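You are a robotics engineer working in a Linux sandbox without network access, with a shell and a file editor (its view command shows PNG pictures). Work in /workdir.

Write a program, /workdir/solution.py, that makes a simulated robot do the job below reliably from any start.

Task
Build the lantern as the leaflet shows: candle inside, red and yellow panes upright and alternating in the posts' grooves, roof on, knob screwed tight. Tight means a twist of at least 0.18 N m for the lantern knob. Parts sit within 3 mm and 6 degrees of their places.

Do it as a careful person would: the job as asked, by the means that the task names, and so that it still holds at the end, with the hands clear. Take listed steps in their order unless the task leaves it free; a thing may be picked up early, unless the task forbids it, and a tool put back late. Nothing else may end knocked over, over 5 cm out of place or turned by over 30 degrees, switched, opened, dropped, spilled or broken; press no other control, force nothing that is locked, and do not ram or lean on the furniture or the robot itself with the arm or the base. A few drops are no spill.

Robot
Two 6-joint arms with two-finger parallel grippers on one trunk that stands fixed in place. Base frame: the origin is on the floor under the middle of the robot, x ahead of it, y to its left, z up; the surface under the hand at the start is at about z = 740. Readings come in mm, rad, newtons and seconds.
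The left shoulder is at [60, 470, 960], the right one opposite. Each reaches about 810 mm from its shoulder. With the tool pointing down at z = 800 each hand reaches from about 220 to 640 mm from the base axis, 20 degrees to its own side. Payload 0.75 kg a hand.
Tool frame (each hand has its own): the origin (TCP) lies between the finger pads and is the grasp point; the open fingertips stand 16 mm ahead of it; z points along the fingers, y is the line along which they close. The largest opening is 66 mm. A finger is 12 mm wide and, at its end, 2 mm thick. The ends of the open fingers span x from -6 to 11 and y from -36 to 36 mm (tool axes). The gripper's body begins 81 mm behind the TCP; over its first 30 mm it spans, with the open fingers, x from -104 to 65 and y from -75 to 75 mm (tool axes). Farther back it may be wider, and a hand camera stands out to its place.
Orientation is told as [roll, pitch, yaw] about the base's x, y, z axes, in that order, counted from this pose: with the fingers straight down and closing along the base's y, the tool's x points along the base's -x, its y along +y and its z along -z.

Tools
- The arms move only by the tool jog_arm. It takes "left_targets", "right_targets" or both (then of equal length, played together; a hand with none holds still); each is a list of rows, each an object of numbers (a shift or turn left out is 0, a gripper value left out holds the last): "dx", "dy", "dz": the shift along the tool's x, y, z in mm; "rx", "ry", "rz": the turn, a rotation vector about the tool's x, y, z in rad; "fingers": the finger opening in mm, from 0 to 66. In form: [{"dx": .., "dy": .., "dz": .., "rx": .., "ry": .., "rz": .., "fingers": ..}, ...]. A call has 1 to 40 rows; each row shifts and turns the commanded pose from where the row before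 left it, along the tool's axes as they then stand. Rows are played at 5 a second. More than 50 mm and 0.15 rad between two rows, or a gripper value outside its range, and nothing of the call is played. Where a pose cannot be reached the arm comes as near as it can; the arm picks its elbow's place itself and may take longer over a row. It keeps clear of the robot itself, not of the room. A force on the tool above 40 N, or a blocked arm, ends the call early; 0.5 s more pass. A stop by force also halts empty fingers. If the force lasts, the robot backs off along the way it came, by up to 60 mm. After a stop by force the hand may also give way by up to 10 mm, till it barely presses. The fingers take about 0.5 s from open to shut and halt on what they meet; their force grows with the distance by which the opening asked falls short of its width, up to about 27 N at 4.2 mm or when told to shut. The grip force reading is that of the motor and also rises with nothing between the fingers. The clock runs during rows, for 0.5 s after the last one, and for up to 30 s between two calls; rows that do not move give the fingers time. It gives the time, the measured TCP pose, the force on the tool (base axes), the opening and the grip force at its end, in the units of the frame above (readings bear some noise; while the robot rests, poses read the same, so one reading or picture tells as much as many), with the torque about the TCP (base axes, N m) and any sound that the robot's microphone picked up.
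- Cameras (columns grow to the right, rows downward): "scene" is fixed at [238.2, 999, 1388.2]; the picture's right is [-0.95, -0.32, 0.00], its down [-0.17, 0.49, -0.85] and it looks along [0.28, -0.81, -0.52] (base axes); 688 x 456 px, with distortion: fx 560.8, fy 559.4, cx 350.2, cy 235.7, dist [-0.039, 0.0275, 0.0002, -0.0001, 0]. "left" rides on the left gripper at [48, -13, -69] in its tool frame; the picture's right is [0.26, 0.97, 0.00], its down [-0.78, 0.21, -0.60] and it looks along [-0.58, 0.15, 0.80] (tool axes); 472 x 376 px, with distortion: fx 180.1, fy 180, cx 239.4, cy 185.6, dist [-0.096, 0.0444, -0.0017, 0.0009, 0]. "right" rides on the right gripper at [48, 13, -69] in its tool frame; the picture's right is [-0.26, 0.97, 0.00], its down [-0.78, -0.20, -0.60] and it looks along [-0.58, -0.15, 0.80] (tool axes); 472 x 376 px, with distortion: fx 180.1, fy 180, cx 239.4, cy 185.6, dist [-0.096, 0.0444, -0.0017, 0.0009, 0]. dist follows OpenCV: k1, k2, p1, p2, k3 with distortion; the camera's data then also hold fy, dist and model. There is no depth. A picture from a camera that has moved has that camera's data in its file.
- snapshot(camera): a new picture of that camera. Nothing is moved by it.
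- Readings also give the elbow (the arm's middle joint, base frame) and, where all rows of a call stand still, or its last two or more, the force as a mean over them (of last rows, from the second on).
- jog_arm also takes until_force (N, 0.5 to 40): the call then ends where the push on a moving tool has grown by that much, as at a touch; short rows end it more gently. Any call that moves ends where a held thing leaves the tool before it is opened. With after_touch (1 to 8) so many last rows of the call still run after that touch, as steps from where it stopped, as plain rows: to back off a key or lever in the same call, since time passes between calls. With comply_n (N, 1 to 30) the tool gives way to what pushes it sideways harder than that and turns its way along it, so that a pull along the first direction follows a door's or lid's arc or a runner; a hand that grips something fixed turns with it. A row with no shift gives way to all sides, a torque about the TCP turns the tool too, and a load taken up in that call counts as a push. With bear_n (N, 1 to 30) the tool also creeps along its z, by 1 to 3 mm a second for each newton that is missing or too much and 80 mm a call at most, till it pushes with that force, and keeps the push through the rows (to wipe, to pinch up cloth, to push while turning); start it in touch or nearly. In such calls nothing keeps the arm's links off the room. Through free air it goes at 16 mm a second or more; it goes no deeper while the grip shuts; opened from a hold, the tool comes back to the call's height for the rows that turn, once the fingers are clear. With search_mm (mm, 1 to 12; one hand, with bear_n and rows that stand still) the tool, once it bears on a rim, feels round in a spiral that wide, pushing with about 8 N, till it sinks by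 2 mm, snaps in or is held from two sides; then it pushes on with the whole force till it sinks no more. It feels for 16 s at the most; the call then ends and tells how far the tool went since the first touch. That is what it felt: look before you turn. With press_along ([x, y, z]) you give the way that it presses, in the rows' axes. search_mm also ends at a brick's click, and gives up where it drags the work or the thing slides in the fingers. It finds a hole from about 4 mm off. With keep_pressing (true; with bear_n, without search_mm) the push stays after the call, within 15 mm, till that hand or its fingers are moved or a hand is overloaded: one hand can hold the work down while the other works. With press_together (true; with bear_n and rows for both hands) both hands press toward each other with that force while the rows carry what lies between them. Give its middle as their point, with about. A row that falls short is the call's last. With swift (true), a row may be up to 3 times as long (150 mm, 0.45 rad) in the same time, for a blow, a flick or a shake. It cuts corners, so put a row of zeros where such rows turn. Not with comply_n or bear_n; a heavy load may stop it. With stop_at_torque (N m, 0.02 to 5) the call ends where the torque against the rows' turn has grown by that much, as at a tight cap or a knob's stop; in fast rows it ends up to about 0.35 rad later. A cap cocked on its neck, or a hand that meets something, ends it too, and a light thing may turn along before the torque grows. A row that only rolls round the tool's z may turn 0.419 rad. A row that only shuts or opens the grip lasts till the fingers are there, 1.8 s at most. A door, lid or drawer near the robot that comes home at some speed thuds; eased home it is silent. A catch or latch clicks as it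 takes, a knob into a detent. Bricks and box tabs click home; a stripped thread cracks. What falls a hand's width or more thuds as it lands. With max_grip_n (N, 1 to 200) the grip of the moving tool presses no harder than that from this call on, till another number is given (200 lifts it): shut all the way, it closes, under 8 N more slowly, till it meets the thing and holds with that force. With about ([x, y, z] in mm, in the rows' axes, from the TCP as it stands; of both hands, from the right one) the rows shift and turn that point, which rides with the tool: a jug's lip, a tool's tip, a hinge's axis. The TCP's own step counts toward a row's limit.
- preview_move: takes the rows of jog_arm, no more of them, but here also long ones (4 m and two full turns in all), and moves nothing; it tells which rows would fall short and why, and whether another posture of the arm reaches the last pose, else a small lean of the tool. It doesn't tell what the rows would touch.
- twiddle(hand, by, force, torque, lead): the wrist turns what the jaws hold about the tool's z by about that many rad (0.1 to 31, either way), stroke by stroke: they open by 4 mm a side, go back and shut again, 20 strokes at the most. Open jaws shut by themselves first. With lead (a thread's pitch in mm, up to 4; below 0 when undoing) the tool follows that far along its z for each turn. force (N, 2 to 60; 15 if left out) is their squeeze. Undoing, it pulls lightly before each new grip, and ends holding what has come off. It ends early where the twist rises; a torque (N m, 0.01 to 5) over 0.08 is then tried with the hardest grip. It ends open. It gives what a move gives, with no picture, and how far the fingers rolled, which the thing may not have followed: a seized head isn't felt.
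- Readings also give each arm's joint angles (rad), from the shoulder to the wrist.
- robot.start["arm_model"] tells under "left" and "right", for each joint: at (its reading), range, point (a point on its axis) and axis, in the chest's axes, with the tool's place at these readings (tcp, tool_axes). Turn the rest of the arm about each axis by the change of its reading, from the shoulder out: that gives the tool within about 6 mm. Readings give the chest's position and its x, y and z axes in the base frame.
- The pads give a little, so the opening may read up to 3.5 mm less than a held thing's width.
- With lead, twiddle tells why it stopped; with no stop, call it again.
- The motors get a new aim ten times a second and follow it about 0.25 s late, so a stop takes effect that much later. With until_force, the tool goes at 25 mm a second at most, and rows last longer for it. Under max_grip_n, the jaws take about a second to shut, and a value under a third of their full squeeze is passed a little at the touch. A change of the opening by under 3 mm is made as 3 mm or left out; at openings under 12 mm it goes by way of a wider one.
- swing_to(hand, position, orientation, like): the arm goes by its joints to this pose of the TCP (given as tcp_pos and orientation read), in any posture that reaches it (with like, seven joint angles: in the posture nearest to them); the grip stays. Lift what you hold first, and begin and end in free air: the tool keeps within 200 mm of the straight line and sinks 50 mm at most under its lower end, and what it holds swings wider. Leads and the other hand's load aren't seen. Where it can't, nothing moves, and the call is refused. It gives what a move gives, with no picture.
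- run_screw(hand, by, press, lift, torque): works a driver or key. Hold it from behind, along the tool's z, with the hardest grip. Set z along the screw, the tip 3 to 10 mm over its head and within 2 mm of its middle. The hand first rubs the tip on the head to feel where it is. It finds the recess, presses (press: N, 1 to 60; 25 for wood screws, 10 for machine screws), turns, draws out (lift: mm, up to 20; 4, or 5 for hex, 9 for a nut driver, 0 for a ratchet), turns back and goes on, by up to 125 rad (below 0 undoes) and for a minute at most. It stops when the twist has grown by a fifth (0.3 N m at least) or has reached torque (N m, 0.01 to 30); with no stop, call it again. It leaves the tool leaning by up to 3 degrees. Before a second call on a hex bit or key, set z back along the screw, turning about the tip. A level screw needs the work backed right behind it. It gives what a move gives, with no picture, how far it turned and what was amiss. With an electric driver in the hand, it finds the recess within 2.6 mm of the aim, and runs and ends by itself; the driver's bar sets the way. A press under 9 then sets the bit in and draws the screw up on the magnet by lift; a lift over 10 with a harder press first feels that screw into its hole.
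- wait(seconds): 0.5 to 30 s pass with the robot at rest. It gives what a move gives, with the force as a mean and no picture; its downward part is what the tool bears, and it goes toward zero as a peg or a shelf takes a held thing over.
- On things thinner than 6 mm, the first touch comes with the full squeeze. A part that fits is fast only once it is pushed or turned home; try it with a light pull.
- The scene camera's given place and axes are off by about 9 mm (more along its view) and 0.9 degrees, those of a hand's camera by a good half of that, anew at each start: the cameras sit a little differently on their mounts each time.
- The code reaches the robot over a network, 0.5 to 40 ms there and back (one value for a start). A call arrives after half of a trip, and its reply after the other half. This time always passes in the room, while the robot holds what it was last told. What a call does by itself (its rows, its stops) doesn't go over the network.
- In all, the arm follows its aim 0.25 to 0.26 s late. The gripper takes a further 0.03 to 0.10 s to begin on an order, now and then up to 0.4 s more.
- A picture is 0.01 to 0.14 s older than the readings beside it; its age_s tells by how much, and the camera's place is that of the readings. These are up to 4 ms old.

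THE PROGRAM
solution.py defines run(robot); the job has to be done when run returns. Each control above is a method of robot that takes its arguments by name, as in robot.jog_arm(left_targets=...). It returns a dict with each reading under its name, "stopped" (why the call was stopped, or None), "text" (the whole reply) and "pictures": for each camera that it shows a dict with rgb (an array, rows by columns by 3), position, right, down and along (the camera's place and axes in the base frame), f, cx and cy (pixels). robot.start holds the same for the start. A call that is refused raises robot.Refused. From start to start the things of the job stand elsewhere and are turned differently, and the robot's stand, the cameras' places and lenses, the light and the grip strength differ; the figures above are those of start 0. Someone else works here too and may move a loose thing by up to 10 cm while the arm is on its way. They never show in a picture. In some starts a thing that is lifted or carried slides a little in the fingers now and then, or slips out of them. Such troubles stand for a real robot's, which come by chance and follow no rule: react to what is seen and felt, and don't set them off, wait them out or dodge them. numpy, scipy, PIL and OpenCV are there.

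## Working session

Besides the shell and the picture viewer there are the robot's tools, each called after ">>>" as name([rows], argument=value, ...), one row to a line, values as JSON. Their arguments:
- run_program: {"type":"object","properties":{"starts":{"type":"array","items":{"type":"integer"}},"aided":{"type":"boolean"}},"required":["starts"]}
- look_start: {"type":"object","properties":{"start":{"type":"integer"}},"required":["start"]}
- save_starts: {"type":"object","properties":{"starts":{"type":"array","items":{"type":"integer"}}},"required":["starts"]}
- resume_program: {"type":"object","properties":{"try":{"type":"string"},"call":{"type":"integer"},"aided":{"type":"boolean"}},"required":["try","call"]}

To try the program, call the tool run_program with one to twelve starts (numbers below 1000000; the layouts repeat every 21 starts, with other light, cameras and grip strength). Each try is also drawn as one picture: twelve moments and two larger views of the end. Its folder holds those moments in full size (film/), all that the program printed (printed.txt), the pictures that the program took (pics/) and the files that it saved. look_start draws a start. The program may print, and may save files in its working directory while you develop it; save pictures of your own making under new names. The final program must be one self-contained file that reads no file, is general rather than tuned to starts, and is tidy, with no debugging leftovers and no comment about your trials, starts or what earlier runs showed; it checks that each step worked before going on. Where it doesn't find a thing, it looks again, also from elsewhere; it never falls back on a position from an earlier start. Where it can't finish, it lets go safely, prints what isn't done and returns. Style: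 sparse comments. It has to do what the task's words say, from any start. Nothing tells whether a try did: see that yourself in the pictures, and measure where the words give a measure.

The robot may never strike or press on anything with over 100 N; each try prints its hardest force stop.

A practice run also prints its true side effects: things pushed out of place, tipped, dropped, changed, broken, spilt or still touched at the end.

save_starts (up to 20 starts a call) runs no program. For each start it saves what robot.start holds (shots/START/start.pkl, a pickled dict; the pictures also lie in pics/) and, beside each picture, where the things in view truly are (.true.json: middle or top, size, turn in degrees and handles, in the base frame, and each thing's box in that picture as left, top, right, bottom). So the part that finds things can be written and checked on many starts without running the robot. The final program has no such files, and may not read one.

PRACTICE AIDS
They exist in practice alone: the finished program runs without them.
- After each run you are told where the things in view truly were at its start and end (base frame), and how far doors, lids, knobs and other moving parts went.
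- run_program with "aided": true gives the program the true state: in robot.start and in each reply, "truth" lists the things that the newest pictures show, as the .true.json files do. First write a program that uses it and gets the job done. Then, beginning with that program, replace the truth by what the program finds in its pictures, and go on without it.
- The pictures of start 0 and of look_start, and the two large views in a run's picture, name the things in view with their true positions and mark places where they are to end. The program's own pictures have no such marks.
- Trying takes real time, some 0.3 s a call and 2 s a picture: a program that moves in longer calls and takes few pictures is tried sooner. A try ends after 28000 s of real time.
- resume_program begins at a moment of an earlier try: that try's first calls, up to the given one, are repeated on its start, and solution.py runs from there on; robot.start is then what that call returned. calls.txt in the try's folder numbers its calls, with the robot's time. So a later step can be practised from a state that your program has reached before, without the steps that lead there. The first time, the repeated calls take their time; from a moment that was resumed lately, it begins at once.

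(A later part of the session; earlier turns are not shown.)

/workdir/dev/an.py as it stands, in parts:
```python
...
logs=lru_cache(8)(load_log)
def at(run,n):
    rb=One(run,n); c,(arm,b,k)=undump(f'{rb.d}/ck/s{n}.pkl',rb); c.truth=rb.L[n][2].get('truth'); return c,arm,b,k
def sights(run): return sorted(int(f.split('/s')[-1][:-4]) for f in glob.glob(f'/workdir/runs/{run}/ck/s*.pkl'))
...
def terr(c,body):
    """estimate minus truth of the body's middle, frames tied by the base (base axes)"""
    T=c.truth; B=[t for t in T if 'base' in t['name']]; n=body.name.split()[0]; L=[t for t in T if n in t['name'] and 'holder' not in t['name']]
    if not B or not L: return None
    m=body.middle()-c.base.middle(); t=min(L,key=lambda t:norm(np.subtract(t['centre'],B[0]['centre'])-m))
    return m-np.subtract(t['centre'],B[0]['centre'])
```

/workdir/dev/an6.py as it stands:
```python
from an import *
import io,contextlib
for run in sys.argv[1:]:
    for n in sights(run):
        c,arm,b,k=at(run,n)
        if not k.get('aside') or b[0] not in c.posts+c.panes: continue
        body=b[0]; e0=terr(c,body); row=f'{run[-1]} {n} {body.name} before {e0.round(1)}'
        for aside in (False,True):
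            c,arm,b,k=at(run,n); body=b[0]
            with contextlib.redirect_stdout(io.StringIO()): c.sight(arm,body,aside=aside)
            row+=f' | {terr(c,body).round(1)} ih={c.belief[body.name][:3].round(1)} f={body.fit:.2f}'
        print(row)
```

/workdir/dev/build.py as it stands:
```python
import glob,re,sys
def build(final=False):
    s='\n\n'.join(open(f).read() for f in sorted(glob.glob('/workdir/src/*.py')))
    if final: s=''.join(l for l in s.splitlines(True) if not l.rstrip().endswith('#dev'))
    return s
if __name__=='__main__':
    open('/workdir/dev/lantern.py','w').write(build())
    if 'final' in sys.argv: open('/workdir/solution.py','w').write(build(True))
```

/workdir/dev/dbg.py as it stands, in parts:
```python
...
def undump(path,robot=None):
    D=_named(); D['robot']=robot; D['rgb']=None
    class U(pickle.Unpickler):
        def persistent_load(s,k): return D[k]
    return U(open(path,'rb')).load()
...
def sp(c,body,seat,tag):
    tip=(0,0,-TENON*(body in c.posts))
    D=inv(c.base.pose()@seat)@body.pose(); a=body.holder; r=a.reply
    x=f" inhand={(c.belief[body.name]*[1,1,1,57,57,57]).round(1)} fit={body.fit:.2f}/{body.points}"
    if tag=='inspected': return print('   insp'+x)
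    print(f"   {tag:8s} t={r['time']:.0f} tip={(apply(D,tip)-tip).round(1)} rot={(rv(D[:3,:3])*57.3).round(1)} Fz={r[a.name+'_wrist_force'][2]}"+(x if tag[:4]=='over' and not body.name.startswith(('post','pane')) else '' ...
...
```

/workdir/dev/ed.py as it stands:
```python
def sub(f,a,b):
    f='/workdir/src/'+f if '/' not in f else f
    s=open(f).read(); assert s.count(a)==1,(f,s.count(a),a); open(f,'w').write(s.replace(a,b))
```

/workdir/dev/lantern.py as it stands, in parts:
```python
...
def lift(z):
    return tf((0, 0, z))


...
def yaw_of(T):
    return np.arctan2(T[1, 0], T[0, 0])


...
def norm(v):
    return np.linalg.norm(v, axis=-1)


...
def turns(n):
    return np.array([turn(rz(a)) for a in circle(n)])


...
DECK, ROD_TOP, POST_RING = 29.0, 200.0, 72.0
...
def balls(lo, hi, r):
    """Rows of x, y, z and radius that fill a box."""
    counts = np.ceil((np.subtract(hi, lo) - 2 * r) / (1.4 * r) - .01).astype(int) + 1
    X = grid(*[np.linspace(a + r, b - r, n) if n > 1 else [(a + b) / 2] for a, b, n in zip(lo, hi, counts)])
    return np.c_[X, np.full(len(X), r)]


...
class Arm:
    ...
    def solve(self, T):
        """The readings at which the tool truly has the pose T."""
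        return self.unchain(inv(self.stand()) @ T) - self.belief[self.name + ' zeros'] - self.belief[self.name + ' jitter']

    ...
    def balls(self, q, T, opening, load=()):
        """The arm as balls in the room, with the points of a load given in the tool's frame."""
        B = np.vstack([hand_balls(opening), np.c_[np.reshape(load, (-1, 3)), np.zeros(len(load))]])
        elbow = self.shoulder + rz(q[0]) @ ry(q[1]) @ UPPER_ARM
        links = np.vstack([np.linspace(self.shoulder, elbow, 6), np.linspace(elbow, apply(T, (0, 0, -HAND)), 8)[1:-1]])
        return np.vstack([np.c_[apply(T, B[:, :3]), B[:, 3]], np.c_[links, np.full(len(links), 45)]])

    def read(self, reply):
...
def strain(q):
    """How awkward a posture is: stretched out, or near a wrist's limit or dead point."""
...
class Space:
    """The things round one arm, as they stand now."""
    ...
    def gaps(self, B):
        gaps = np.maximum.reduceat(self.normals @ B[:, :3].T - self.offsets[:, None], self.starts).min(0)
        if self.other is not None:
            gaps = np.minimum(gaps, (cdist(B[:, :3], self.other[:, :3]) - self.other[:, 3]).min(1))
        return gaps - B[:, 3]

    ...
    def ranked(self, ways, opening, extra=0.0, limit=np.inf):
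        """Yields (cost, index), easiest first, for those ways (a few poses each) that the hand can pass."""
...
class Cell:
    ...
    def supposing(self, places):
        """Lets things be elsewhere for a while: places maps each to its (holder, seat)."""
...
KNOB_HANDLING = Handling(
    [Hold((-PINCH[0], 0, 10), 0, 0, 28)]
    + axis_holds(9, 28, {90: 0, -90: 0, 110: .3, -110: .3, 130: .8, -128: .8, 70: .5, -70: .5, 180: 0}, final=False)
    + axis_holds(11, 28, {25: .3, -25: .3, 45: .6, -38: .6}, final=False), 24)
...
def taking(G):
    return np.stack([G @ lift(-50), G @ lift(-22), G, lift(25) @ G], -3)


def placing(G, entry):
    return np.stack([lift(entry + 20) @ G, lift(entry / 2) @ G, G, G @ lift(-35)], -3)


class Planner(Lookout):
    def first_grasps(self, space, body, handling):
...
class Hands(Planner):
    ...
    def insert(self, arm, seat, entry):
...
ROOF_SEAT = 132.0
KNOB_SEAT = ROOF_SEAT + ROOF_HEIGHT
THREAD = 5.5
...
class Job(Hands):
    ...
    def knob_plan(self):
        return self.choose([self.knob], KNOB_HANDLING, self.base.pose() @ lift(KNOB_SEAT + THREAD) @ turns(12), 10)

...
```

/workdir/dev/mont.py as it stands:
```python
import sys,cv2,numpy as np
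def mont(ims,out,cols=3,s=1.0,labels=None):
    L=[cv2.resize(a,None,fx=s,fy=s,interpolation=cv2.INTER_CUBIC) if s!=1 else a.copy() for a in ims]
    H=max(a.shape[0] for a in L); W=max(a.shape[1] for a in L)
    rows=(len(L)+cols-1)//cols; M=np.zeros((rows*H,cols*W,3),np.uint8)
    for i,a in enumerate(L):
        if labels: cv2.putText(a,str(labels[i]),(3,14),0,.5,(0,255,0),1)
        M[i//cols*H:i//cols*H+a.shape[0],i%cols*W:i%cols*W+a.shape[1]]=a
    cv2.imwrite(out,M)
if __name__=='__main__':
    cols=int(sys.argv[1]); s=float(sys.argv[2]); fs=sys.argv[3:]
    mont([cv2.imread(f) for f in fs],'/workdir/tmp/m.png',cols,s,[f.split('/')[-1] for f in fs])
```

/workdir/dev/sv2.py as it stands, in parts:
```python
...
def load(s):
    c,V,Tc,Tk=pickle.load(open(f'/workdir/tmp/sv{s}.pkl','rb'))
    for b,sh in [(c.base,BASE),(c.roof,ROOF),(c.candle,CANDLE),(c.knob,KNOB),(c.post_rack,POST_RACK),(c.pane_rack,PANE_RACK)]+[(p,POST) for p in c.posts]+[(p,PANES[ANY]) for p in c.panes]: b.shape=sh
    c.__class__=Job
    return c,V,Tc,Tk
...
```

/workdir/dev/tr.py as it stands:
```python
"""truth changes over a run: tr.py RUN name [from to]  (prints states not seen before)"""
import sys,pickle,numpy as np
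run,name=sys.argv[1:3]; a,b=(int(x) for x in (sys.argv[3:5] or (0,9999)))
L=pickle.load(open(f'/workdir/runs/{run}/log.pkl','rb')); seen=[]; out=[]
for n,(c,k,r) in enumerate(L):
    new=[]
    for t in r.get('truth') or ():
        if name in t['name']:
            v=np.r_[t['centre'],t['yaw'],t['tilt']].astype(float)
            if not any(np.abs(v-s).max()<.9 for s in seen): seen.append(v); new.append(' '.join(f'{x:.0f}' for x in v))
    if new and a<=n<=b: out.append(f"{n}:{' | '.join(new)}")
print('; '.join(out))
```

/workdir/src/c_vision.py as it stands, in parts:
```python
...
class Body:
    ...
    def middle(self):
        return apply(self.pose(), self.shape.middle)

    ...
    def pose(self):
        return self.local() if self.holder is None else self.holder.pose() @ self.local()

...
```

```bash
cd /workdir/dev && python3 an6.py 025_start1 025_start4 2>&1 | cut -c1-170 | awk 'NR<=8 || (NR>17 && NR<28)' | head -40
```

```text
1 82 post 2 before [ 0.3 -1.4  1.5] | [ 1.  -0.1 -2. ] ih=[-0.9  0.8 -0.8] f=0.86 | [-0.7 -2.1  2.5] ih=[-0.5 -0.2  2.8] f=0.67
1 106 post 3 before [ 1.1 -1.8  0.4] | [ 0.4 -1.1 -0.8] ih=[-0.8 -0.9 -0.1] f=0.72 | [ 0.  -0.8  1.4] ih=[-0.9 -0.8  1.6] f=0.59
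1 125 post 1 before [-1.5 -2.4  0.4] | [ 0.3 -1.4  1.7] ih=[-1.1  1.4 -0.6] f=0.79 | [-1.4 -1.3  4.4] ih=[-1.   0.2  1. ] f=0.73
1 150 post 0 before [-0.2 -1.8  1.4] | [ 0.4 -2.2  2.1] ih=[-1.  -0.8  0.2] f=0.71 | [-0.9 -2.1  4.4] ih=[-1.4 -0.1  1.9] f=0.68
1 169 post 5 before [-1.1 -0.9  1.5] | [-0.3 -0.1  0.5] ih=[-1.1  0.5  0.4] f=0.87 | [-0.3 -0.5 -0.5] ih=[-1.1  0.6 -0.5] f=0.91
1 193 post 4 before [ 0.  -1.5  2.4] | [ 0.3 -2.1  2.2] ih=[-0.7  0.6 -1. ] f=0.84 | [ 0.2 -2.1  3.5] ih=[-0.8  0.2 -0.1] f=0.80
1 213 pane 0 before [ 0.4 -3.5  0.5] | [-0.1 -3.2  1.9] ih=[-0.6 -0.2  0.1] f=1.00 | [-0.2 -3.   3.9] ih=[-0.1  0.   2. ] f=1.00
1 229 pane 0 before [-0.6 -3.   3.4] | [-0.9 -2.3  3.6] ih=[ 1.1 -0.   2. ] f=1.00 | [-1.  -2.2  4.6] ih=[1.5 0.1 3. ] f=1.00
4 79 post 5 before [-1.4  1.6 -4.8] | [-0.5  0.1 -2.6] ih=[-2.2  1.9  0.5] f=0.86 | [-0.6  0.1 -2.6] ih=[-2.3  1.7  0.5] f=0.87
4 88 post 5 before [ 0.1  1.3 -3.4] | [-0.3  0.2 -3.3] ih=[-3.5  1.9  1.1] f=0.81 | [ 0.   0.3 -2.6] ih=[-3.5  1.8  1.2] f=0.83
4 97 post 5 before [-0.5  1.4 -4.1] | [-0.4  0.9 -4.3] ih=[-4.   2.1  1.3] f=0.83 | [-0.1  0.8 -3.3] ih=[-4.   2.   1.9] f=0.86
4 116 post 2 before [ 1.5 -1.9 -5.3] | [ 1.6 -2.2 -4.6] ih=[-1.4  2.1 -0.3] f=0.63 | [ 0.8 -1.8 -1.7] ih=[-1.5  1.2  2.3] f=0.52
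4 126 post 2 before [ 0.9  1.3 -2.2] | [ 3.1  1.  -4.7] ih=[-2.6  1.7 -2.1] f=0.91 | [0.4 0.7 0.3] ih=[-2.1  0.4  3.4] f=0.62
4 152 post 3 before [ 0.9 -1.9 -5. ] | [ 0.3  0.4 -3.1] ih=[ 2.9 -0.2  0.2] f=0.84 | [ 0.8  0.1 -1. ] ih=[2.9 0.3 2.4] f=0.85
4 174 post 1 before [-0.8 -2.5 -4.4] | [-0.3 -2.3 -5.1] ih=[-1.5  0.8 -0.1] f=0.77 | [ 0.1 -2.1 -1.9] ih=[-1.4  0.2  2.8] f=0.77
4 199 post 0 before [-0.1  0.2 -4.6] | [ 1.3  0.6 -6.3] ih=[ 1.8 -1.4 -2.8] f=0.87 | [ 1.  -0.2 -2. ] ih=[ 1.5 -0.6  1.1] f=0.72
4 222 post 4 before [-1.2 -2.3 -4.8] | [-0.1 -0.3 -6.4] ih=[-1.1  0.7  0.3] f=0.96 | [ 0.4  0.6 -3.6] ih=[-1.   0.1  2.8] f=0.96
4 255 pane 5 before [ 2.5  2.  -4.5] | [ 1.8  2.2 -1.6] ih=[-0.6  1.2  2.6] f=0.84 | [ 2.1  1.8 -2.5] ih=[0.  1.  2.3] f=0.84
```

```bash
cd /workdir/dev && cat > an7.py <<'EOF'
from an import *
run,n,a,b=sys.argv[1],*map(int,sys.argv[2:5])
c,arm,bs,k=at(run,n); body=bs[0]; d,L=logs(run)
print('zeros',(c.belief[arm.name+' zeros']*1e3).round(0),'stand',c.belief[arm.name+' stand'][:3],'cam',c.belief[arm.name+' camera'][:3], 'base',c.base.middle(),[t['centre'] for t in c.truth if 'base' in t['name']])
for m in range(a,b):
    name,kw,r=L[m]
    if name=='snapshot': continue
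    arm.read(r); c.truth=r['truth']; print(m,arm.pose()[:3,3].round(0),arm.q.round(2),terr(c,body).round(1),r[arm.name+'_wrist_force'])
EOF
python3 an7.py 025_start4 152 147 168; grep -n "home\|insp" ../runs/025_start4/out.txt | head -24 | cut -c1-110
```

```text
zeros [  3.  -8.   0. -32.   4.  44.] stand [0.9  8.42 4.6 ] cam [-0.34  5.76 -2.85] base [414.1  141.66 840.  ] [[416.0, 138.0, 840.0]]
147 [425. 418. 860.] [-0.17  0.25  1.97  0.04  0.93 -1.69] [-3.5  3.  -9.3] [-7.5, 0.6, 1.1]
148 [427. 417. 864.] [-0.17  0.24  1.96  0.04  0.93 -1.69] [ 0.2  2.1 -5.3] [-0.7, -0.5, -4.6]
149 [429. 417. 865.] [-0.17  0.24  1.96  0.03  0.92 -1.69] [ 1.3  2.5 -4.1] [1.8, -1.4, -0.1]
150 [428. 417. 891.] [-0.17  0.18  1.94  0.03  1.   -1.69] [ 1.4  2.1 -4.1] [-0.6, 0.6, -4.7]
151 [ 483.  284. 1008.] [-0.44  0.38  1.24  0.03  1.53  0.74] [ 0.9 -1.9 -5. ] [-9.7, 5.1, -4.1]
154 [482. 162. 905.] [-0.64  0.67  1.09  0.02  1.38  0.55] [-0.4 -2.6 -4.4] [-10.6, 8.5, -0.7]
156 [485. 162. 894.] [-0.64  0.69  1.1   0.01  1.36  0.55] [-0.7 -2.3 -5.4] [0.7, -2.4, 3.6]
158 [483. 164. 891.] [-0.64  0.69  1.11  0.02  1.35  0.55] [-0.3 -1.8 -5.3] [0.6, 0.6, 2.6]
159 [484. 163. 882.] [-0.64  0.7   1.13  0.02  1.32  0.55] [-0.5 -2.3 -5.3] [4.1, -1.8, 2.9]
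160 [484. 163. 876.] [-0.64  0.7   1.14  0.02  1.3   0.54] [-0.4 -2.3 -4.6] [2.5, -2.0, 2.4]
161 [484. 163. 871.] [-0.64  0.71  1.14  0.02  1.29  0.54] [-0.  -2.5 -5.2] [1.7, -1.2, 3.0]
162 [484. 162. 870.] [-0.64  0.71  1.14  0.01  1.29  0.54] [-0.7 -2.1 -4.9] [-0.6, 0.4, 2.1]
163 [485. 162. 905.] [-0.63  0.68  1.07  0.01  1.39  0.55] [ 0.9 -2.4 29.7] [0.6, -1.1, -5.0]
165 [372. 358. 914.] [-0.37  0.04  2.05  0.04  1.04  1.26] [ 2.2 -1.8 45.5] [6.4, -3.3, -0.5]
167 [372. 358. 886.] [-0.37  0.09  2.09  0.04  0.95  1.26] [ 1.7 -1.4 17.5] [1.5, -1.1, 2.8]
19:   home     t=196 tip=[-2.2  0.1 -1.3] rot=[-0.1  0.1  0.2] Fz=5.6
26:   insp inhand=[-2.3  1.7  0.5  1.7  1.1 -0.4] fit=0.87/46
31:   insp inhand=[-3.5  1.8  1.2  1.8  1.7 -0.8] fit=0.83/45
36:   insp inhand=[-4.   2.   1.9  1.7  1.9 -0.6] fit=0.86/43
40:   home     t=264 tip=[0.3 1.4 2.1] rot=[-0.   0.1  0. ] Fz=14.0
46:   insp inhand=[-1.5  1.2  2.3  0.4  0.8  0.1] fit=0.52/43
51:   insp inhand=[-2.1  0.4  3.4 -0.5  1.2  0.1] fit=0.62/44
57:   home     t=320 tip=[-1.2  0.7 -1.4] rot=[ 0.1 -0.  -0. ] Fz=4.3
62:   insp inhand=[ 2.9  0.3  2.4  0.3 -1.4 -0.2] fit=0.85/47
67:   home     t=361 tip=[ 0.6 -1.1 -2.7] rot=[-0.2 -0.1 -0.1] Fz=3.0
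76:   insp inhand=[-1.4  0.2  2.8 -0.5  0.7  0.2] fit=0.77/42
81:   home     t=403 tip=[ 0.4  0.8 -1. ] rot=[ 0.1 -0.1  0. ] Fz=7.6
86:   insp inhand=[ 1.5 -0.6  1.1  0.1 -0.8  0.1] fit=0.72/39
90:   home     t=442 tip=[ 0.2 -0.6 -3.6] rot=[0.  0.1 0.1] Fz=3.1
99:   insp inhand=[-1.   0.1  2.8  1.   0.5  0.2] fit=0.96/37
103:   home     t=479 tip=[ 0.8  0.2 -2.5] rot=[ 0.  -0.4 -0.1] Fz=9.1
111:   insp inhand=[ 0.   1.   2.3  0.3 -0.4 -1.6] fit=0.84/74
117:   home     t=567 tip=[ 1.  -1.8  0.2] rot=[-0.4 -0.2  0.1] Fz=11.0
131:   insp inhand=[ 7.4  1.  -0.6  0.6 -2.1 -0.2] fit=0.95/62
137:   insp inhand=[ 7.8  1.1 -1.8  0.5 -2.3 -0.4] fit=0.91/61
142:   home     t=675 tip=[-0.1  3.3  6.9] rot=[ 0.6 -0.1 -0.1] Fz=19.0
143:   home     t=676 tip=[0.1 5.3 6.9] rot=[ 1.2 -0.2 -0.3] Fz=20.5
144:  TROUBLE 314 the pane 2 sticks @mount_pane/fit/insert/push_home
147:   insp inhand=[ 7.4  1.1 -2.1  0.5 -2.2 -0.4] fit=0.93/61
```

```bash
cd /workdir/dev && python3 -c "
from an import *
for s in range(6):
    run=f'025_start{s}'; c,arm,b,k=at(run,sights(run)[0])
    print(s,[round(float(b.pose()[2,3]-740),1) for b in (c.base,c.roof,c.post_rack,c.pane_rack,c.candle)])
"
```

```text
0 [7.0, 4.1, 3.6, -5.6, 0.0]
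1 [5.7, 6.8, 3.7, -3.2, 0.0]
2 [-5.5, -3.5, -3.3, -3.8, 0.0]
3 [-10.3, -3.9, -2.5, -3.4, 0.0]
4 [-6.4, -5.0, -4.1, -12.5, 0.0]
5 [-1.8, 1.4, -4.3, -12.6, 0.0]
```

```bash
cd /workdir && cat dev/sv2.py dev/ed.py && python3 - <<'EOF'
import sys; sys.path.insert(0,'dev')
from ed import sub
sub('f_find',"tf(pivot + d[:3], rz(d[5])) @ tf(-pivot) @ T","tf(pivot + [*d[:2], 0], rz(d[5])) @ tf(-pivot) @ T")
EOF
grep -n "d\[:2\], 0" src/f_find.py
```

```text
import os; os.environ['OMP_NUM_THREADS']=os.environ['OPENBLAS_NUM_THREADS']='1'
from dbg import *; import lay,sys,io,contextlib
from sv import Replay
def prep(s):
    """survey up to the large things; returns cell, views, truth cell"""
    L=pickle.load(open(f'/workdir/runs/023_start{s}/log.pkl','rb')); rb=Replay(L); c=Job(rb); t=Job(rb); from_truth(t,lay.things(s)); V=[]
    def outlooks():
        for n,k,r in L[1:]:
            if n!='snapshot':
                for x in c.arms: x.read(r)
                continue
            rb.now=r
            V.append(c.look_around([]) if k['camera']=='scene' else c.look(c.left if k['camera']=='left' else c.right,[],fingers=True))
        return V
    def find(body,views):
        if body in (c.knob,c.candle): raise StopIteration
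        sc,T=c.spot(views,body); body.put(None,T)
    c.outlooks=outlooks; c.find=find
    with contextlib.redirect_stdout(io.StringIO()):
        try: c.survey()
        except StopIteration: pass
    del c.outlooks, c.find
    D=np.median([getattr(c,n).middle()-getattr(t,n).middle() for n in ('base','roof','post_rack','pane_rack')],0)*[1,1,0]
    c.robot=None
    for a in c.arms: a.robot=None
    for v in V: v.blurs={}
    pickle.dump((c,V,tf(D)@t.candle.pose(),tf(D)@t.knob.pose()),open(f'/workdir/tmp/sv{s}.pkl','wb'))
def load(s):
    c,V,Tc,Tk=pickle.load(open(f'/workdir/tmp/sv{s}.pkl','rb'))
    for b,sh in [(c.base,BASE),(c.roof,ROOF),(c.candle,CANDLE),(c.knob,KNOB),(c.post_rack,POST_RACK),(c.pane_rack,PANE_RACK)]+[(p,POST) for p in c.posts]+[(p,PANES[ANY]) for p in c.panes]: b.shape=sh
    c.__class__=Job
    return c,V,Tc,Tk
ALL=[0,2,3,5,6,7,9,12,14,15]
if __name__=='__main__':
    from multiprocessing import Pool
    with Pool(2) as p: p.map(prep,ALL,1)
def sub(f,a,b):
    f='/workdir/src/'+f if '/' not in f else f
    s=open(f).read(); assert s.count(a)==1,(f,s.count(a),a); open(f,'w').write(s.replace(a,b))Traceback (most recent call last):
  File "<stdin>", line 3, in <module>
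  File "/workdir/dev/ed.py", line 3, in sub
    s=open(f).read(); assert s.count(a)==1,(f,s.count(a),a); open(f,'w').write(s.replace(a,b))
      ~~~~^^^
FileNotFoundError: [Errno 2] No such file or directory: '/workdir/src/f_find'
```

```bash
cd /workdir && cat > dev/ed.py <<'EOF'
def sub(f,a,b):
    f='/workdir/src/'+f.removesuffix('.py')+'.py' if '/' not in f else f
    s=open(f).read(); assert s.count(a)==1,(f,s.count(a),a); open(f,'w').write(s.replace(a,b))
EOF
python3 - <<'EOF'
import sys; sys.path.insert(0,'dev')
from ed import sub
sub('f_find',"tf(pivot + d[:3], rz(d[5])) @ tf(-pivot) @ T","tf(pivot + [*d[:2], 0], rz(d[5])) @ tf(-pivot) @ T")
import pickle,numpy as np
L=pickle.load(open('runs/025_start0/log.pkl','rb'))
for n in range(42,47):
    c,k,r=L[n]; print(n,c,len(k.get('left_targets',[])),r['left_tcp_pos'],r['left_joint angles'],r['left_wrist_force'],r['left_moment'],[(t['centre'],t['tilt']) for t in r['truth'] if 'base' in t['name']])
print(L[45][2]['text'][-500:])
print([np.round(list(r.values()),2).tolist() for r in L[45][1]['left_targets'][:10]])
print([(t['name'][-6:],t['centre']) for t in L[0][2]['truth'] if 'post' not in t['name']])
EOF
```

```text
42 jog_arm 1 [601.3, 136.9, 930.3] [0.637, 0.712, 0.0, 1.035, -0.356, 0.897, -2.482] [-11.0, 6.7, -1.5] [-0.04, -0.08, 0.03] [([613.0, 146.0, 840.0], 0)]
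43 jog_arm 3 [601.3, 136.6, 930.0] [0.637, 0.714, 0.0, 1.031, -0.351, 0.901, -2.485] [-5.9, 2.9, 0.8] [0.09, -0.05, 0.09] [([612.0, 146.0, 840.0], 0)]
44 jog_arm 7 [599.4, 137.8, 952.4] [0.637, 0.71, 0.0, 0.949, -0.323, 1.009, -2.527] [-3.9, 2.4, -10.8] [-0.04, -0.12, 0.06] [([608.0, 147.0, 862.0], 1)]
45 jog_arm 38 [583.5, 149.5, 990.3] [0.637, 0.698, 0.0, 0.819, -0.288, 1.246, -2.592] [0.1, -0.3, -3.4] [0.12, 0.01, 0.03] [([587.0, 160.0, 900.0], 5)]
46 wait 0 [583.6, 149.4, 989.8] [0.637, 0.698, 0.0, 0.819, -0.288, 1.244, -2.592] [0.9, 0.3, -3.1] [0.08, 0.01, 0.01] [([588.0, 160.0, 900.0], 4)]
9.9
right_grip_force: 0.1
right_joint angles: [-0.157, -0.264, 0.0, 1.869, -0.023, 1.578, -0.178]
right_elbow: [39.9, -466.9, 1264.9]
left joints allow a turn about the tool's z of: [0.349, -5.585]
chest position: [0.2, -0.0, 959.9]
chest axes: [[1.0, 0.0, -0.0001], [0.0, 1.0, 0.0], [0.0001, 0.0, 1.0]]
stops so far: 1, the hardest at 40 N
stopped in row 8 (left hand): the force on the tool passed its limit at 40 N (the readings are from after the stop); the commanded pose is now the measured one
[[-1.52, -0.29, -1.98, 0.01, -0.03, 0.01], [8.76, -0.63, -13.28, 0.0, 0.0, -0.0], [6.63, -1.67, -14.1, 0.0, 0.0, -0.0], [4.24, -2.87, -14.91, 0.0, -0.0, -0.0], [3.11, -3.39, -15.04, 0.0, -0.0, -0.0], [2.72, -3.58, -15.06, 0.0, -0.0, -0.0], [1.4, -1.34, -15.69, -0.0, -0.0, 0.0], [-2.51, -5.05, -10.68, 0.01, -0.01, -0.01], [-3.71, -1.82, -5.36, 0.04, 0.0, -0.08], [-4.45, -2.14, -4.6, 0.04, 0.0, -0.08]]
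[('n base', [613.0, 146.0, 840.0]), ('candle', [643.0, -92.0, 775.0]), ('n pane', [354.0, 11.0, 802.0]), ('n pane', [366.0, -81.0, 802.0]), ('n pane', [379.0, -173.0, 802.0]), ('n pane', [417.0, 20.0, 802.0]), ('n pane', [430.0, -72.0, 802.0]), ('n pane', [443.0, -164.0, 802.0]), ('n roof', [671.0, 443.0, 768.0]), ('n knob', [564.0, -122.0, 754.0])]
```

View /workdir/runs/025_start0/film.png

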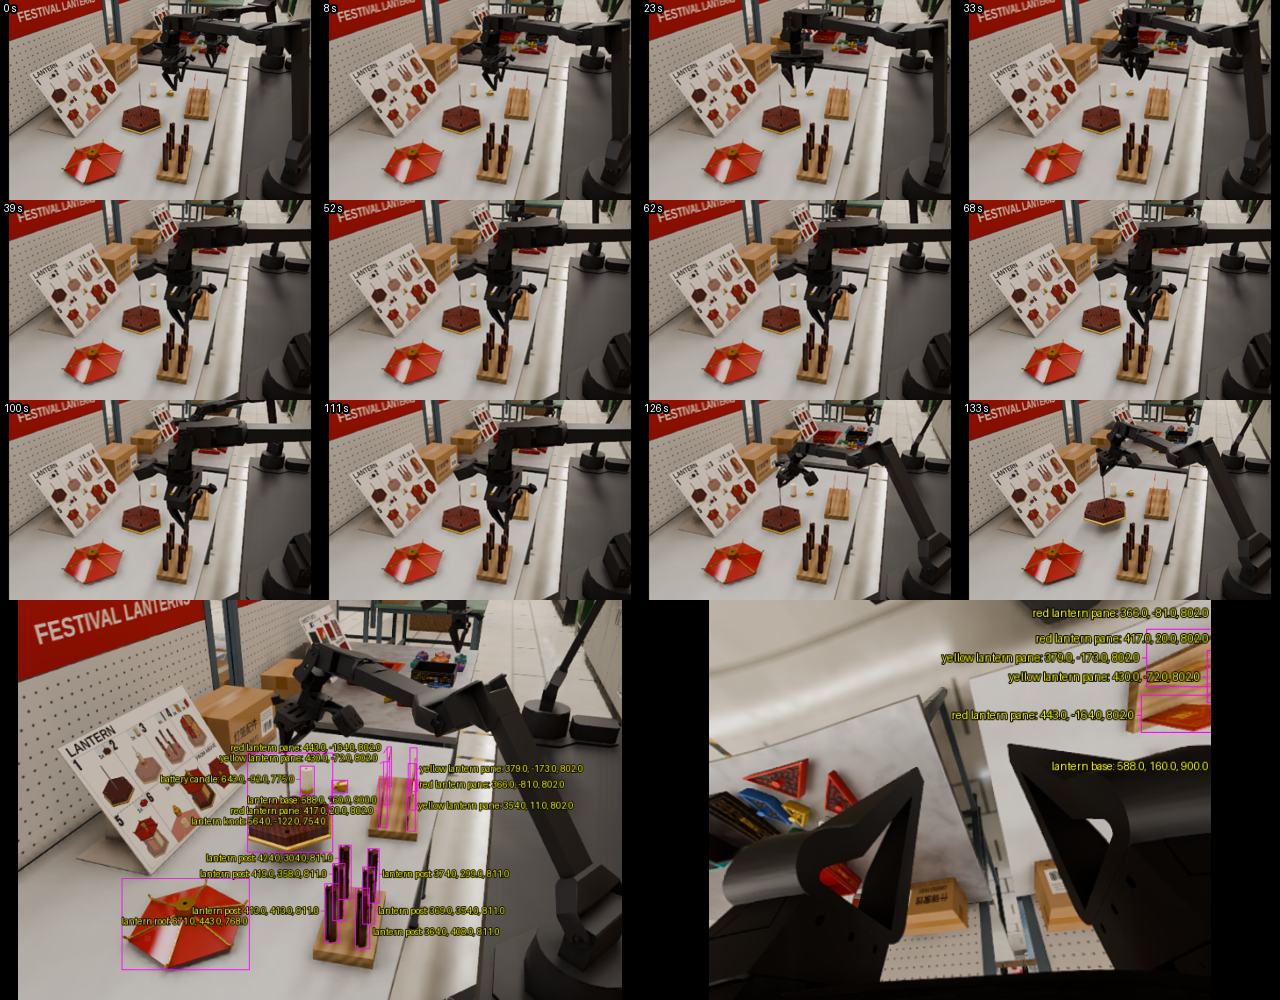

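```bash
cd /workdir && grep -n "STEP\|TROUBLE\|fetch knob\|fetch roof\|fetch base\|fetch candle\|spot knob\|seated roof" runs/025_start2/out.txt | cut -c1-120 | grep -v "mount_p" | head -30; ls runs/025_start2/ck | grep c | tr '\n' ' '; python3 dev/tr.py 025_start2 knob;  python3 dev/tr.py 025_start2 base; python3 dev/tr.py 025_start5 knob
```

```text
2:    spot knob 0.84@[ 600. -131.] 0.65@[ 601. -131.] 0.42@[ 828. -533.]
3:    spot knob 0.72@[ 598. -131.] 0.59@[ 597. -130.] 0.36@[ 604. -123.]
8:fetch base 0.5 l-30 [354.  82. 740.]
14:fetch candle 1.6 r-48 [350.  84. 769.]
171:fetch roof 0.1 l0 [349.  84. 872.]
182:   seated roof [1.2 0.9 0.1] 0.79/177
183:  TROUBLE 409 a part is out of reach @mount_knob/mount/fit
184:  TROUBLE 410 a part is out of reach @mount_knob/mount/fit
185:  TROUBLE 411 a part is out of reach @mount_knob/mount/fit
186:  TROUBLE 412 a part is out of reach @mount_knob/mount/fit
187:  TROUBLE 413 a part is out of reach @mount_knob/mount/fit
188:  TROUBLE 414 a part is out of reach @mount_knob/mount/fit
189:  TROUBLE 415 a part is out of reach @mount_knob/mount/fit
190:  TROUBLE 416 a part is out of reach @mount_knob/mount/fit
191:  TROUBLE 417 a part is out of reach @mount_knob/mount/fit
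192:  TROUBLE 418 a part is out of reach @mount_knob/mount/fit
193:  TROUBLE 419 a part is out of reach @mount_knob/mount/fit
c119.pkl c146.pkl c171.pkl c200.pkl c222.pkl c243.pkl c268.pkl c293.pkl c317.pkl c34.pkl c351.pkl c384.pkl c409.pkl c410.pkl c411.pkl c412.pkl c413.pkl c414.pkl c415.pkl c416.pkl c417.pkl c418.pkl c419.pkl c49.pkl c72.pkl c94.pkl 0:597 -110 754 103 90
0:382 6 840 177 0; 43:378 8 865 177 1; 44:352 86 862 -171 1; 46:352 88 842 -171 1; 47:350 89 840 -171 0
0:416 -78 754 -40 90; 57:417 -77 754 47 90; 58:416 -79 775 48 90; 59:411 -123 782 -126 90; 60:411 -123 782 -127 90; 61:411 -123 754 -135 90; 62:408 -126 755 -135 90
```

```bash
cd /workdir && python3 dev/build.py && cd dev && cat > an8.py <<'EOF'
from an import *
for ck in ('c49','c409'):
    c,_=undump(f'../runs/025_start2/ck/{ck}.pkl')
    print(ck,'knob',c.knob.middle(),c.knob.pose()[:3,2], 'base',c.base.middle())
    seats = [lift(DECK), *map(post_seat, range(6)), *map(pane_seat, range(6)), lift(ROOF_SEAT)]
    with c.supposing({p:(c.base,s) for p,s in zip([c.candle,*c.posts,*c.panes,c.roof],seats)} if ck=='c49' else {}):
        for a in c.arms:
            print(a.name,[(round(p.cost,1),p.grasps[0].hold.tilt) for p in c.first_grasps(Space(c,a,[None],alone=True),c.knob,KNOB_HANDLING)])
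        p=c.knob_plan(); print(p and (p.cost,[(g.arm.name,g.hold.tilt) for g in p.grasps]))
        for a in c.arms:
            T=c.base.pose() @ lift(KNOB_SEAT + THREAD) @ turns(12)
            print(a.name,list(islice(Space(c,a,[c.knob],alone=True).ranked(placing(T@KNOB_HANDLING.holds[0].pose,10),40),2)))
EOF
python3 an8.py
```

```text
c49 knob [ 596.58 -112.71  753.8 ] [-0.22  0.97  0.  ] base [350.21  84.39 840.  ]
left []
right []
None
left [(np.float64(0.00027642550153041134), np.int64(4)), (np.float64(0.014448346535560834), np.int64(3))]
right []
c409 knob [ 597.78 -112.46  753.8 ] [-0.23  0.97  0.  ] base [349.25  85.14 840.  ]
left []
right []
None
left [(np.float64(0.00029709818458375906), np.int64(4)), (np.float64(0.014464370038009973), np.int64(3))]
right []
```

```bash
cd /workdir/dev && cat > an8.py <<'EOF'
from an import *
c,_=undump(f'../runs/025_start2/ck/c49.pkl'); a=c.right; sp=Space(c,a,[None],alone=True)
print([(b.name,b.middle().round(),round(np.degrees(yaw_of(b.pose())))) for b in (c.pane_rack,c.candle)], c.span)
for h in KNOB_HANDLING.holds:
    G=c.knob.pose()@KNOB_HANDLING.spins@h.pose; W=taking(G)
    for k in range(24):
        if abs(G[k,2,1])>.6 or G[k,2,2]>0: continue
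        Q=a.solve(W[k]); 
        if np.isnan(Q[2]).any(): continue
        print(h.tilt,k,round(G[k,2,1],2),Q[2],strain(Q),[round(sp.gaps(a.balls(q,T,h.opening)).min(),1) for q,T in zip(Q,W[k]) if not np.isnan(q).any()])
EOF
python3 an8.py; python3 mock.py 2
```

```text
[('pane rack', array([ 498., -335.,  746.]), -69), ('candle', array([585., -24., 775.]), 4)] [[ 272.07 -478.11]
 [ 697.69  389.96]]
90 22 -0.5 [ 0.62  0.98  1.06 -0.28  0.68 -0.86] [0.07 0.08 0.14 0.08] [np.float64(16.1), np.float64(6.9), np.float64(-4.3), np.float64(3.8)]
90 23 -0.26 [ 0.58  1.2   0.53 -0.05  1.21 -1.09] [1.01 1.97  inf 5.18] [np.float64(16.1), np.float64(6.9), np.float64(1.4), np.float64(4.7)]
-90 10 0.5 [ 0.61  0.97  1.08 -0.28  0.67  2.27] [0.36 0.36 0.41 0.34] [np.float64(16.0), np.float64(7.0), np.float64(-4.3), np.float64(3.4)]
-90 11 0.26 [ 0.57  1.18  0.58 -0.05  1.18  2.04] [0.97 1.66  inf 3.23] [np.float64(16.0), np.float64(7.0), np.float64(1.4), np.float64(4.6)]
110 22 -0.5 [ 0.49  0.93  1.2   0.51  0.5  -1.67] [0.72 0.72 0.69 0.51] [np.float64(-2.8), np.float64(10.0), np.float64(-5.2), np.float64(2.5)]
110 23 -0.26 [ 0.47  1.08  0.81  0.4   0.97 -1.45] [0.2  0.37 0.76 0.6 ] [np.float64(19.6), np.float64(10.0), np.float64(0.4), np.float64(6.2)]
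-110 10 0.5 [0.48 0.93 1.2  0.53 0.5  1.45] [0.66 0.67 0.66 0.49] [np.float64(-2.8), np.float64(10.1), np.float64(-5.3), np.float64(2.6)]
-110 11 0.26 [0.45 1.08 0.82 0.4  0.97 1.68] [0.23 0.39 0.77 0.62] [np.float64(19.7), np.float64(10.1), np.float64(0.3), np.float64(6.3)]
130 22 -0.5 [ 0.36  1.01  1.16  1.17  0.74 -2.33] [0.8  0.8  0.89 0.75] [np.float64(-1.8), np.float64(7.4), np.float64(-5.6), np.float64(4.0)]
130 23 -0.26 [ 0.35  1.13  0.84  0.87  1.03 -1.85] [0.56 0.78 1.48 0.9 ] [np.float64(20.0), np.float64(12.8), np.float64(0.0), np.float64(4.8)]
-128 10 0.5 [0.37 1.01 1.16 1.13 0.71 0.84] [0.45 0.47 0.57 0.45] [np.float64(-2.3), np.float64(8.0), np.float64(-5.6), np.float64(3.7)]
-128 11 0.26 [0.35 1.13 0.84 0.83 1.01 1.31] [0.41 0.64 1.34 0.78] [np.float64(20.0), np.float64(12.9), np.float64(-0.1), np.float64(5.0)]
70 22 -0.5 [ 0.72  1.19  0.66 -0.58  1.14 -0.64] [0.58 1.35  inf 2.59] [np.float64(20.0), np.float64(6.0), np.float64(-5.3), np.float64(3.0)]
-70 10 0.5 [ 0.72  1.16  0.72 -0.59  1.11  2.51] [0.8  1.22 3.75 1.54] [np.float64(20.0), np.float64(5.9), np.float64(-5.2), np.float64(2.7)]
2 ok cpu30 move676s | site [355.  81.] cost 1.2 now inf base:0.5/l-30 candle:1.7/r-48 knob:7.7/r110>l0
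```

```bash
cd /workdir && cat > dev/moved.py <<'EOF'
"""jumps of things while no hand is near, and slips"""
import sys,pickle,numpy as np,glob
def scan(run):
    L=pickle.load(open(f'{run}/log.pkl','rb')); prev=None; out=[]; known={}
    for n,(c,k,r) in enumerate(L):
        if 'left_tcp_pos' in r: H=np.array([r['left_tcp_pos'],r['right_tcp_pos']]); t=r['time']
        for x in r.get('truth') or ():
            p=np.array(x['centre'],float); nm=x['name'].split()[-1]; K=known.setdefault(nm,[])
            if K and n>0 and min(np.linalg.norm(p-q) for q in K)>15 and np.linalg.norm(H-p,axis=1).min()>170 and (nm not in('post','pane') or n>12): out.append(f'{n}/t{t:.0f} {nm} {p.tolist()} tilt {x["tilt"]}')
            K.append(p)
    return out
for run in sys.argv[1:]:
    try: o=scan(run)
    except Exception as e: continue
    if o: print(run,o[:4])
EOF
python3 dev/moved.py runs/0{08,09,1,2}*; cat runs/010_start*/printed.txt | head -5 | cut -c1-200; ls runs | cut -c1-3 | uniq -c | tr '\n' ' '
```

```text
runs/010_start17 ['11/t15 base [417.0, 182.0, 840.0] tilt 0']
runs/024_start17 ['244/t493 post [134.0, 111.0, 50.0] tilt 93', '250/t500 holder [441.0, -97.0, 751.0] tilt 0']
runs/024_start19 ['417/t870 knob [512.0, -3.0, 755.0] tilt 126', '418/t872 knob [523.0, -14.0, 752.0] tilt 109']
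runs/025_start0 ['34/t104 holder [394.0, 356.0, 752.0] tilt 0']
runs/025_start1 ['328/t658 post [569.0, 345.0, 749.0] tilt 90']
runs/025_start2 ['85/t243 holder [496.0, -333.0, 751.0] tilt 0']
runs/025_start3 ['33/t107 holder [414.0, -111.0, 751.0] tilt 0']
candle 0 1.2 [ 523.09 -334.07  870.61] [ 0.18  0.   -0.98]
candle -1 1.0 [ 511.85 -321.44  869.41] [ 0.2  -0.31 -0.93]
candle 1.5 1.35 [ 521.4  -315.27  859.37] [ 0.    0.03 -1.  ]
candle 0.3 0.8 [ 482.37 -345.72  871.83] [ 0.52  0.16 -0.84]
skip knob 0.6 1.3
      1 002       1 003       1 004       1 005       3 006       2 007       1 008       1 009       1 010       1 011       2 012       1 013       1 014       1 015       1 016       1 017       1 018       1 019       1 020       1 021      12 022      10 023       2 024       6 025 
```

```bash
cd /workdir && sed -n 119,145p runs/025_start4/out.txt | cut -c1-130; python3 dev/tr.py 025_start4 "n pane" 270 316; cd dev; python3 - <<'EOF'
from an import *
run='025_start4'; d,L=logs(run)
for n in range(272,300):
    c,k,r=L[n]
    if c!='snapshot': print(n,[x[:1] for x in k if 'targets' in x],r['left_grip_width'],r['right_grip_width'],end='; ')
EOF
```

```text
fetch pane 2 5.8 r78>l-12 [353. 154. 769.]
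    sight ['pane 2'] 1.0 [0.62]
    sight ['pane 2'] 5 [0.61]
    sight ['pane 2'] 1.0 [0.68]
    sight ['pane 2'] 5 [0.7]
   shut n=276 t=599 err=[ 0.9  0.2 -0.3] w=1.8
    sight ['pane 2'] 1.0 [0.48]
    sight ['pane 2'] 5 [0.34]
    sight ['pane 2'] 1.0 [0.44]
    sight ['pane 2'] 5 [0.47]
   shut n=286 t=622 err=[-0.6  0.3  0.8] w=1.8
    sight ['pane 2'] 1.0 [0.88 0.95]
   insp inhand=[ 7.4  1.  -0.6  0.6 -2.1 -0.2] fit=0.95/62
   over (0, 0) t=650 tip=[ -0.2   2.8 118.5] rot=[ 0.5 -0.  -0.1] Fz=3.2
   over (0, 0) t=653 tip=[ -0.2   0.4 117.5] rot=[0.1 0.  0.1] Fz=2.7
   tried    t=655 tip=[  0.2   0.8 105.8] rot=[0.1 0.  0.3] Fz=1.0
   tried    t=656 tip=[  0.1   0.4 103.7] rot=[0. 0. 0.] Fz=2.7
    sight ['pane 2'] 1.0 [0.71 0.91]
   insp inhand=[ 7.8  1.1 -1.8  0.5 -2.3 -0.4] fit=0.91/61
   over (0, 0) t=666 tip=[ -0.5   2.1 117.4] rot=[0.1 0.2 0.6] Fz=2.7
   over (0, 0) t=669 tip=[ -0.9   0.1 115.7] rot=[-0.3  0.3  0. ] Fz=3.3
   tried    t=670 tip=[ -0.7  -1.2 106.2] rot=[-0.3  0.2  0. ] Fz=1.8
   tried    t=672 tip=[ -0.1  -0.5 100.1] rot=[-0.2  0.1 -0.2] Fz=2.9
   home     t=675 tip=[-0.1  3.3  6.9] rot=[ 0.6 -0.1 -0.1] Fz=19.0
   home     t=676 tip=[0.1 5.3 6.9] rot=[ 1.2 -0.2 -0.3] Fz=20.5
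  TROUBLE 314 the pane 2 sticks @mount_pane/fit/insert/push_home
fetch pane 2 0.4 l-12 [352. 154. 769.]
277:487 -290 824 -90 3; 278:410 -5 907 -117 54; 279:342 115 1004 -125 34; 281:342 115 1005 -125 34; 286:341 116 1005 -125 35; 287:340 116 1005 -126 34; 289:472 383 1047 80 2; 294:354 147 950 80 1; 296:356 149 934 80 0; 298:354 149 933 80 0; 299:355 149 922 81 0; 300:355 149 920 80 0; 301:355 149 947 80 0; 302:275 229 1047 81 0; 305:353 149 949 80 1; 307:356 149 935 81 0; 309:355 150 933 80 1; 310:354 150 923 80 1 | 395 197 824 -160 0; 311:354 150 917 80 1; 312:356 149 824 80 2 | 396 197 824 -160 0; 313:357 149 824 80 2 | 396 197 824 -160 1; 314:358 148 944 80 0; 316:274 231 1046 80 1
273 ['r'] 15.8 22.8; 275 ['r'] 15.8 22.8; 276 ['r'] 15.8 1.8; 277 ['r'] 15.8 1.8; 278 ['r'] 15.8 1.8; 279 ['r'] 15.8 1.8; 281 ['l'] 22.8 1.8; 283 ['l'] 22.8 1.8; 285 ['l'] 22.8 1.8; 286 ['l'] 1.8 1.8; 287 ['r'] 1.8 15.8; 288 ['r'] 1.8 15.8; 289 ['l'] 1.8 15.8; 292 ['r'] 1.8 15.8; 293 ['r'] 1.8 15.8; 294 ['l'] 1.8 15.8; 296 ['l'] 1.8 15.8; 298 ['l'] 1.8 15.8; 299 ['l'] 1.8 15.8; 
```

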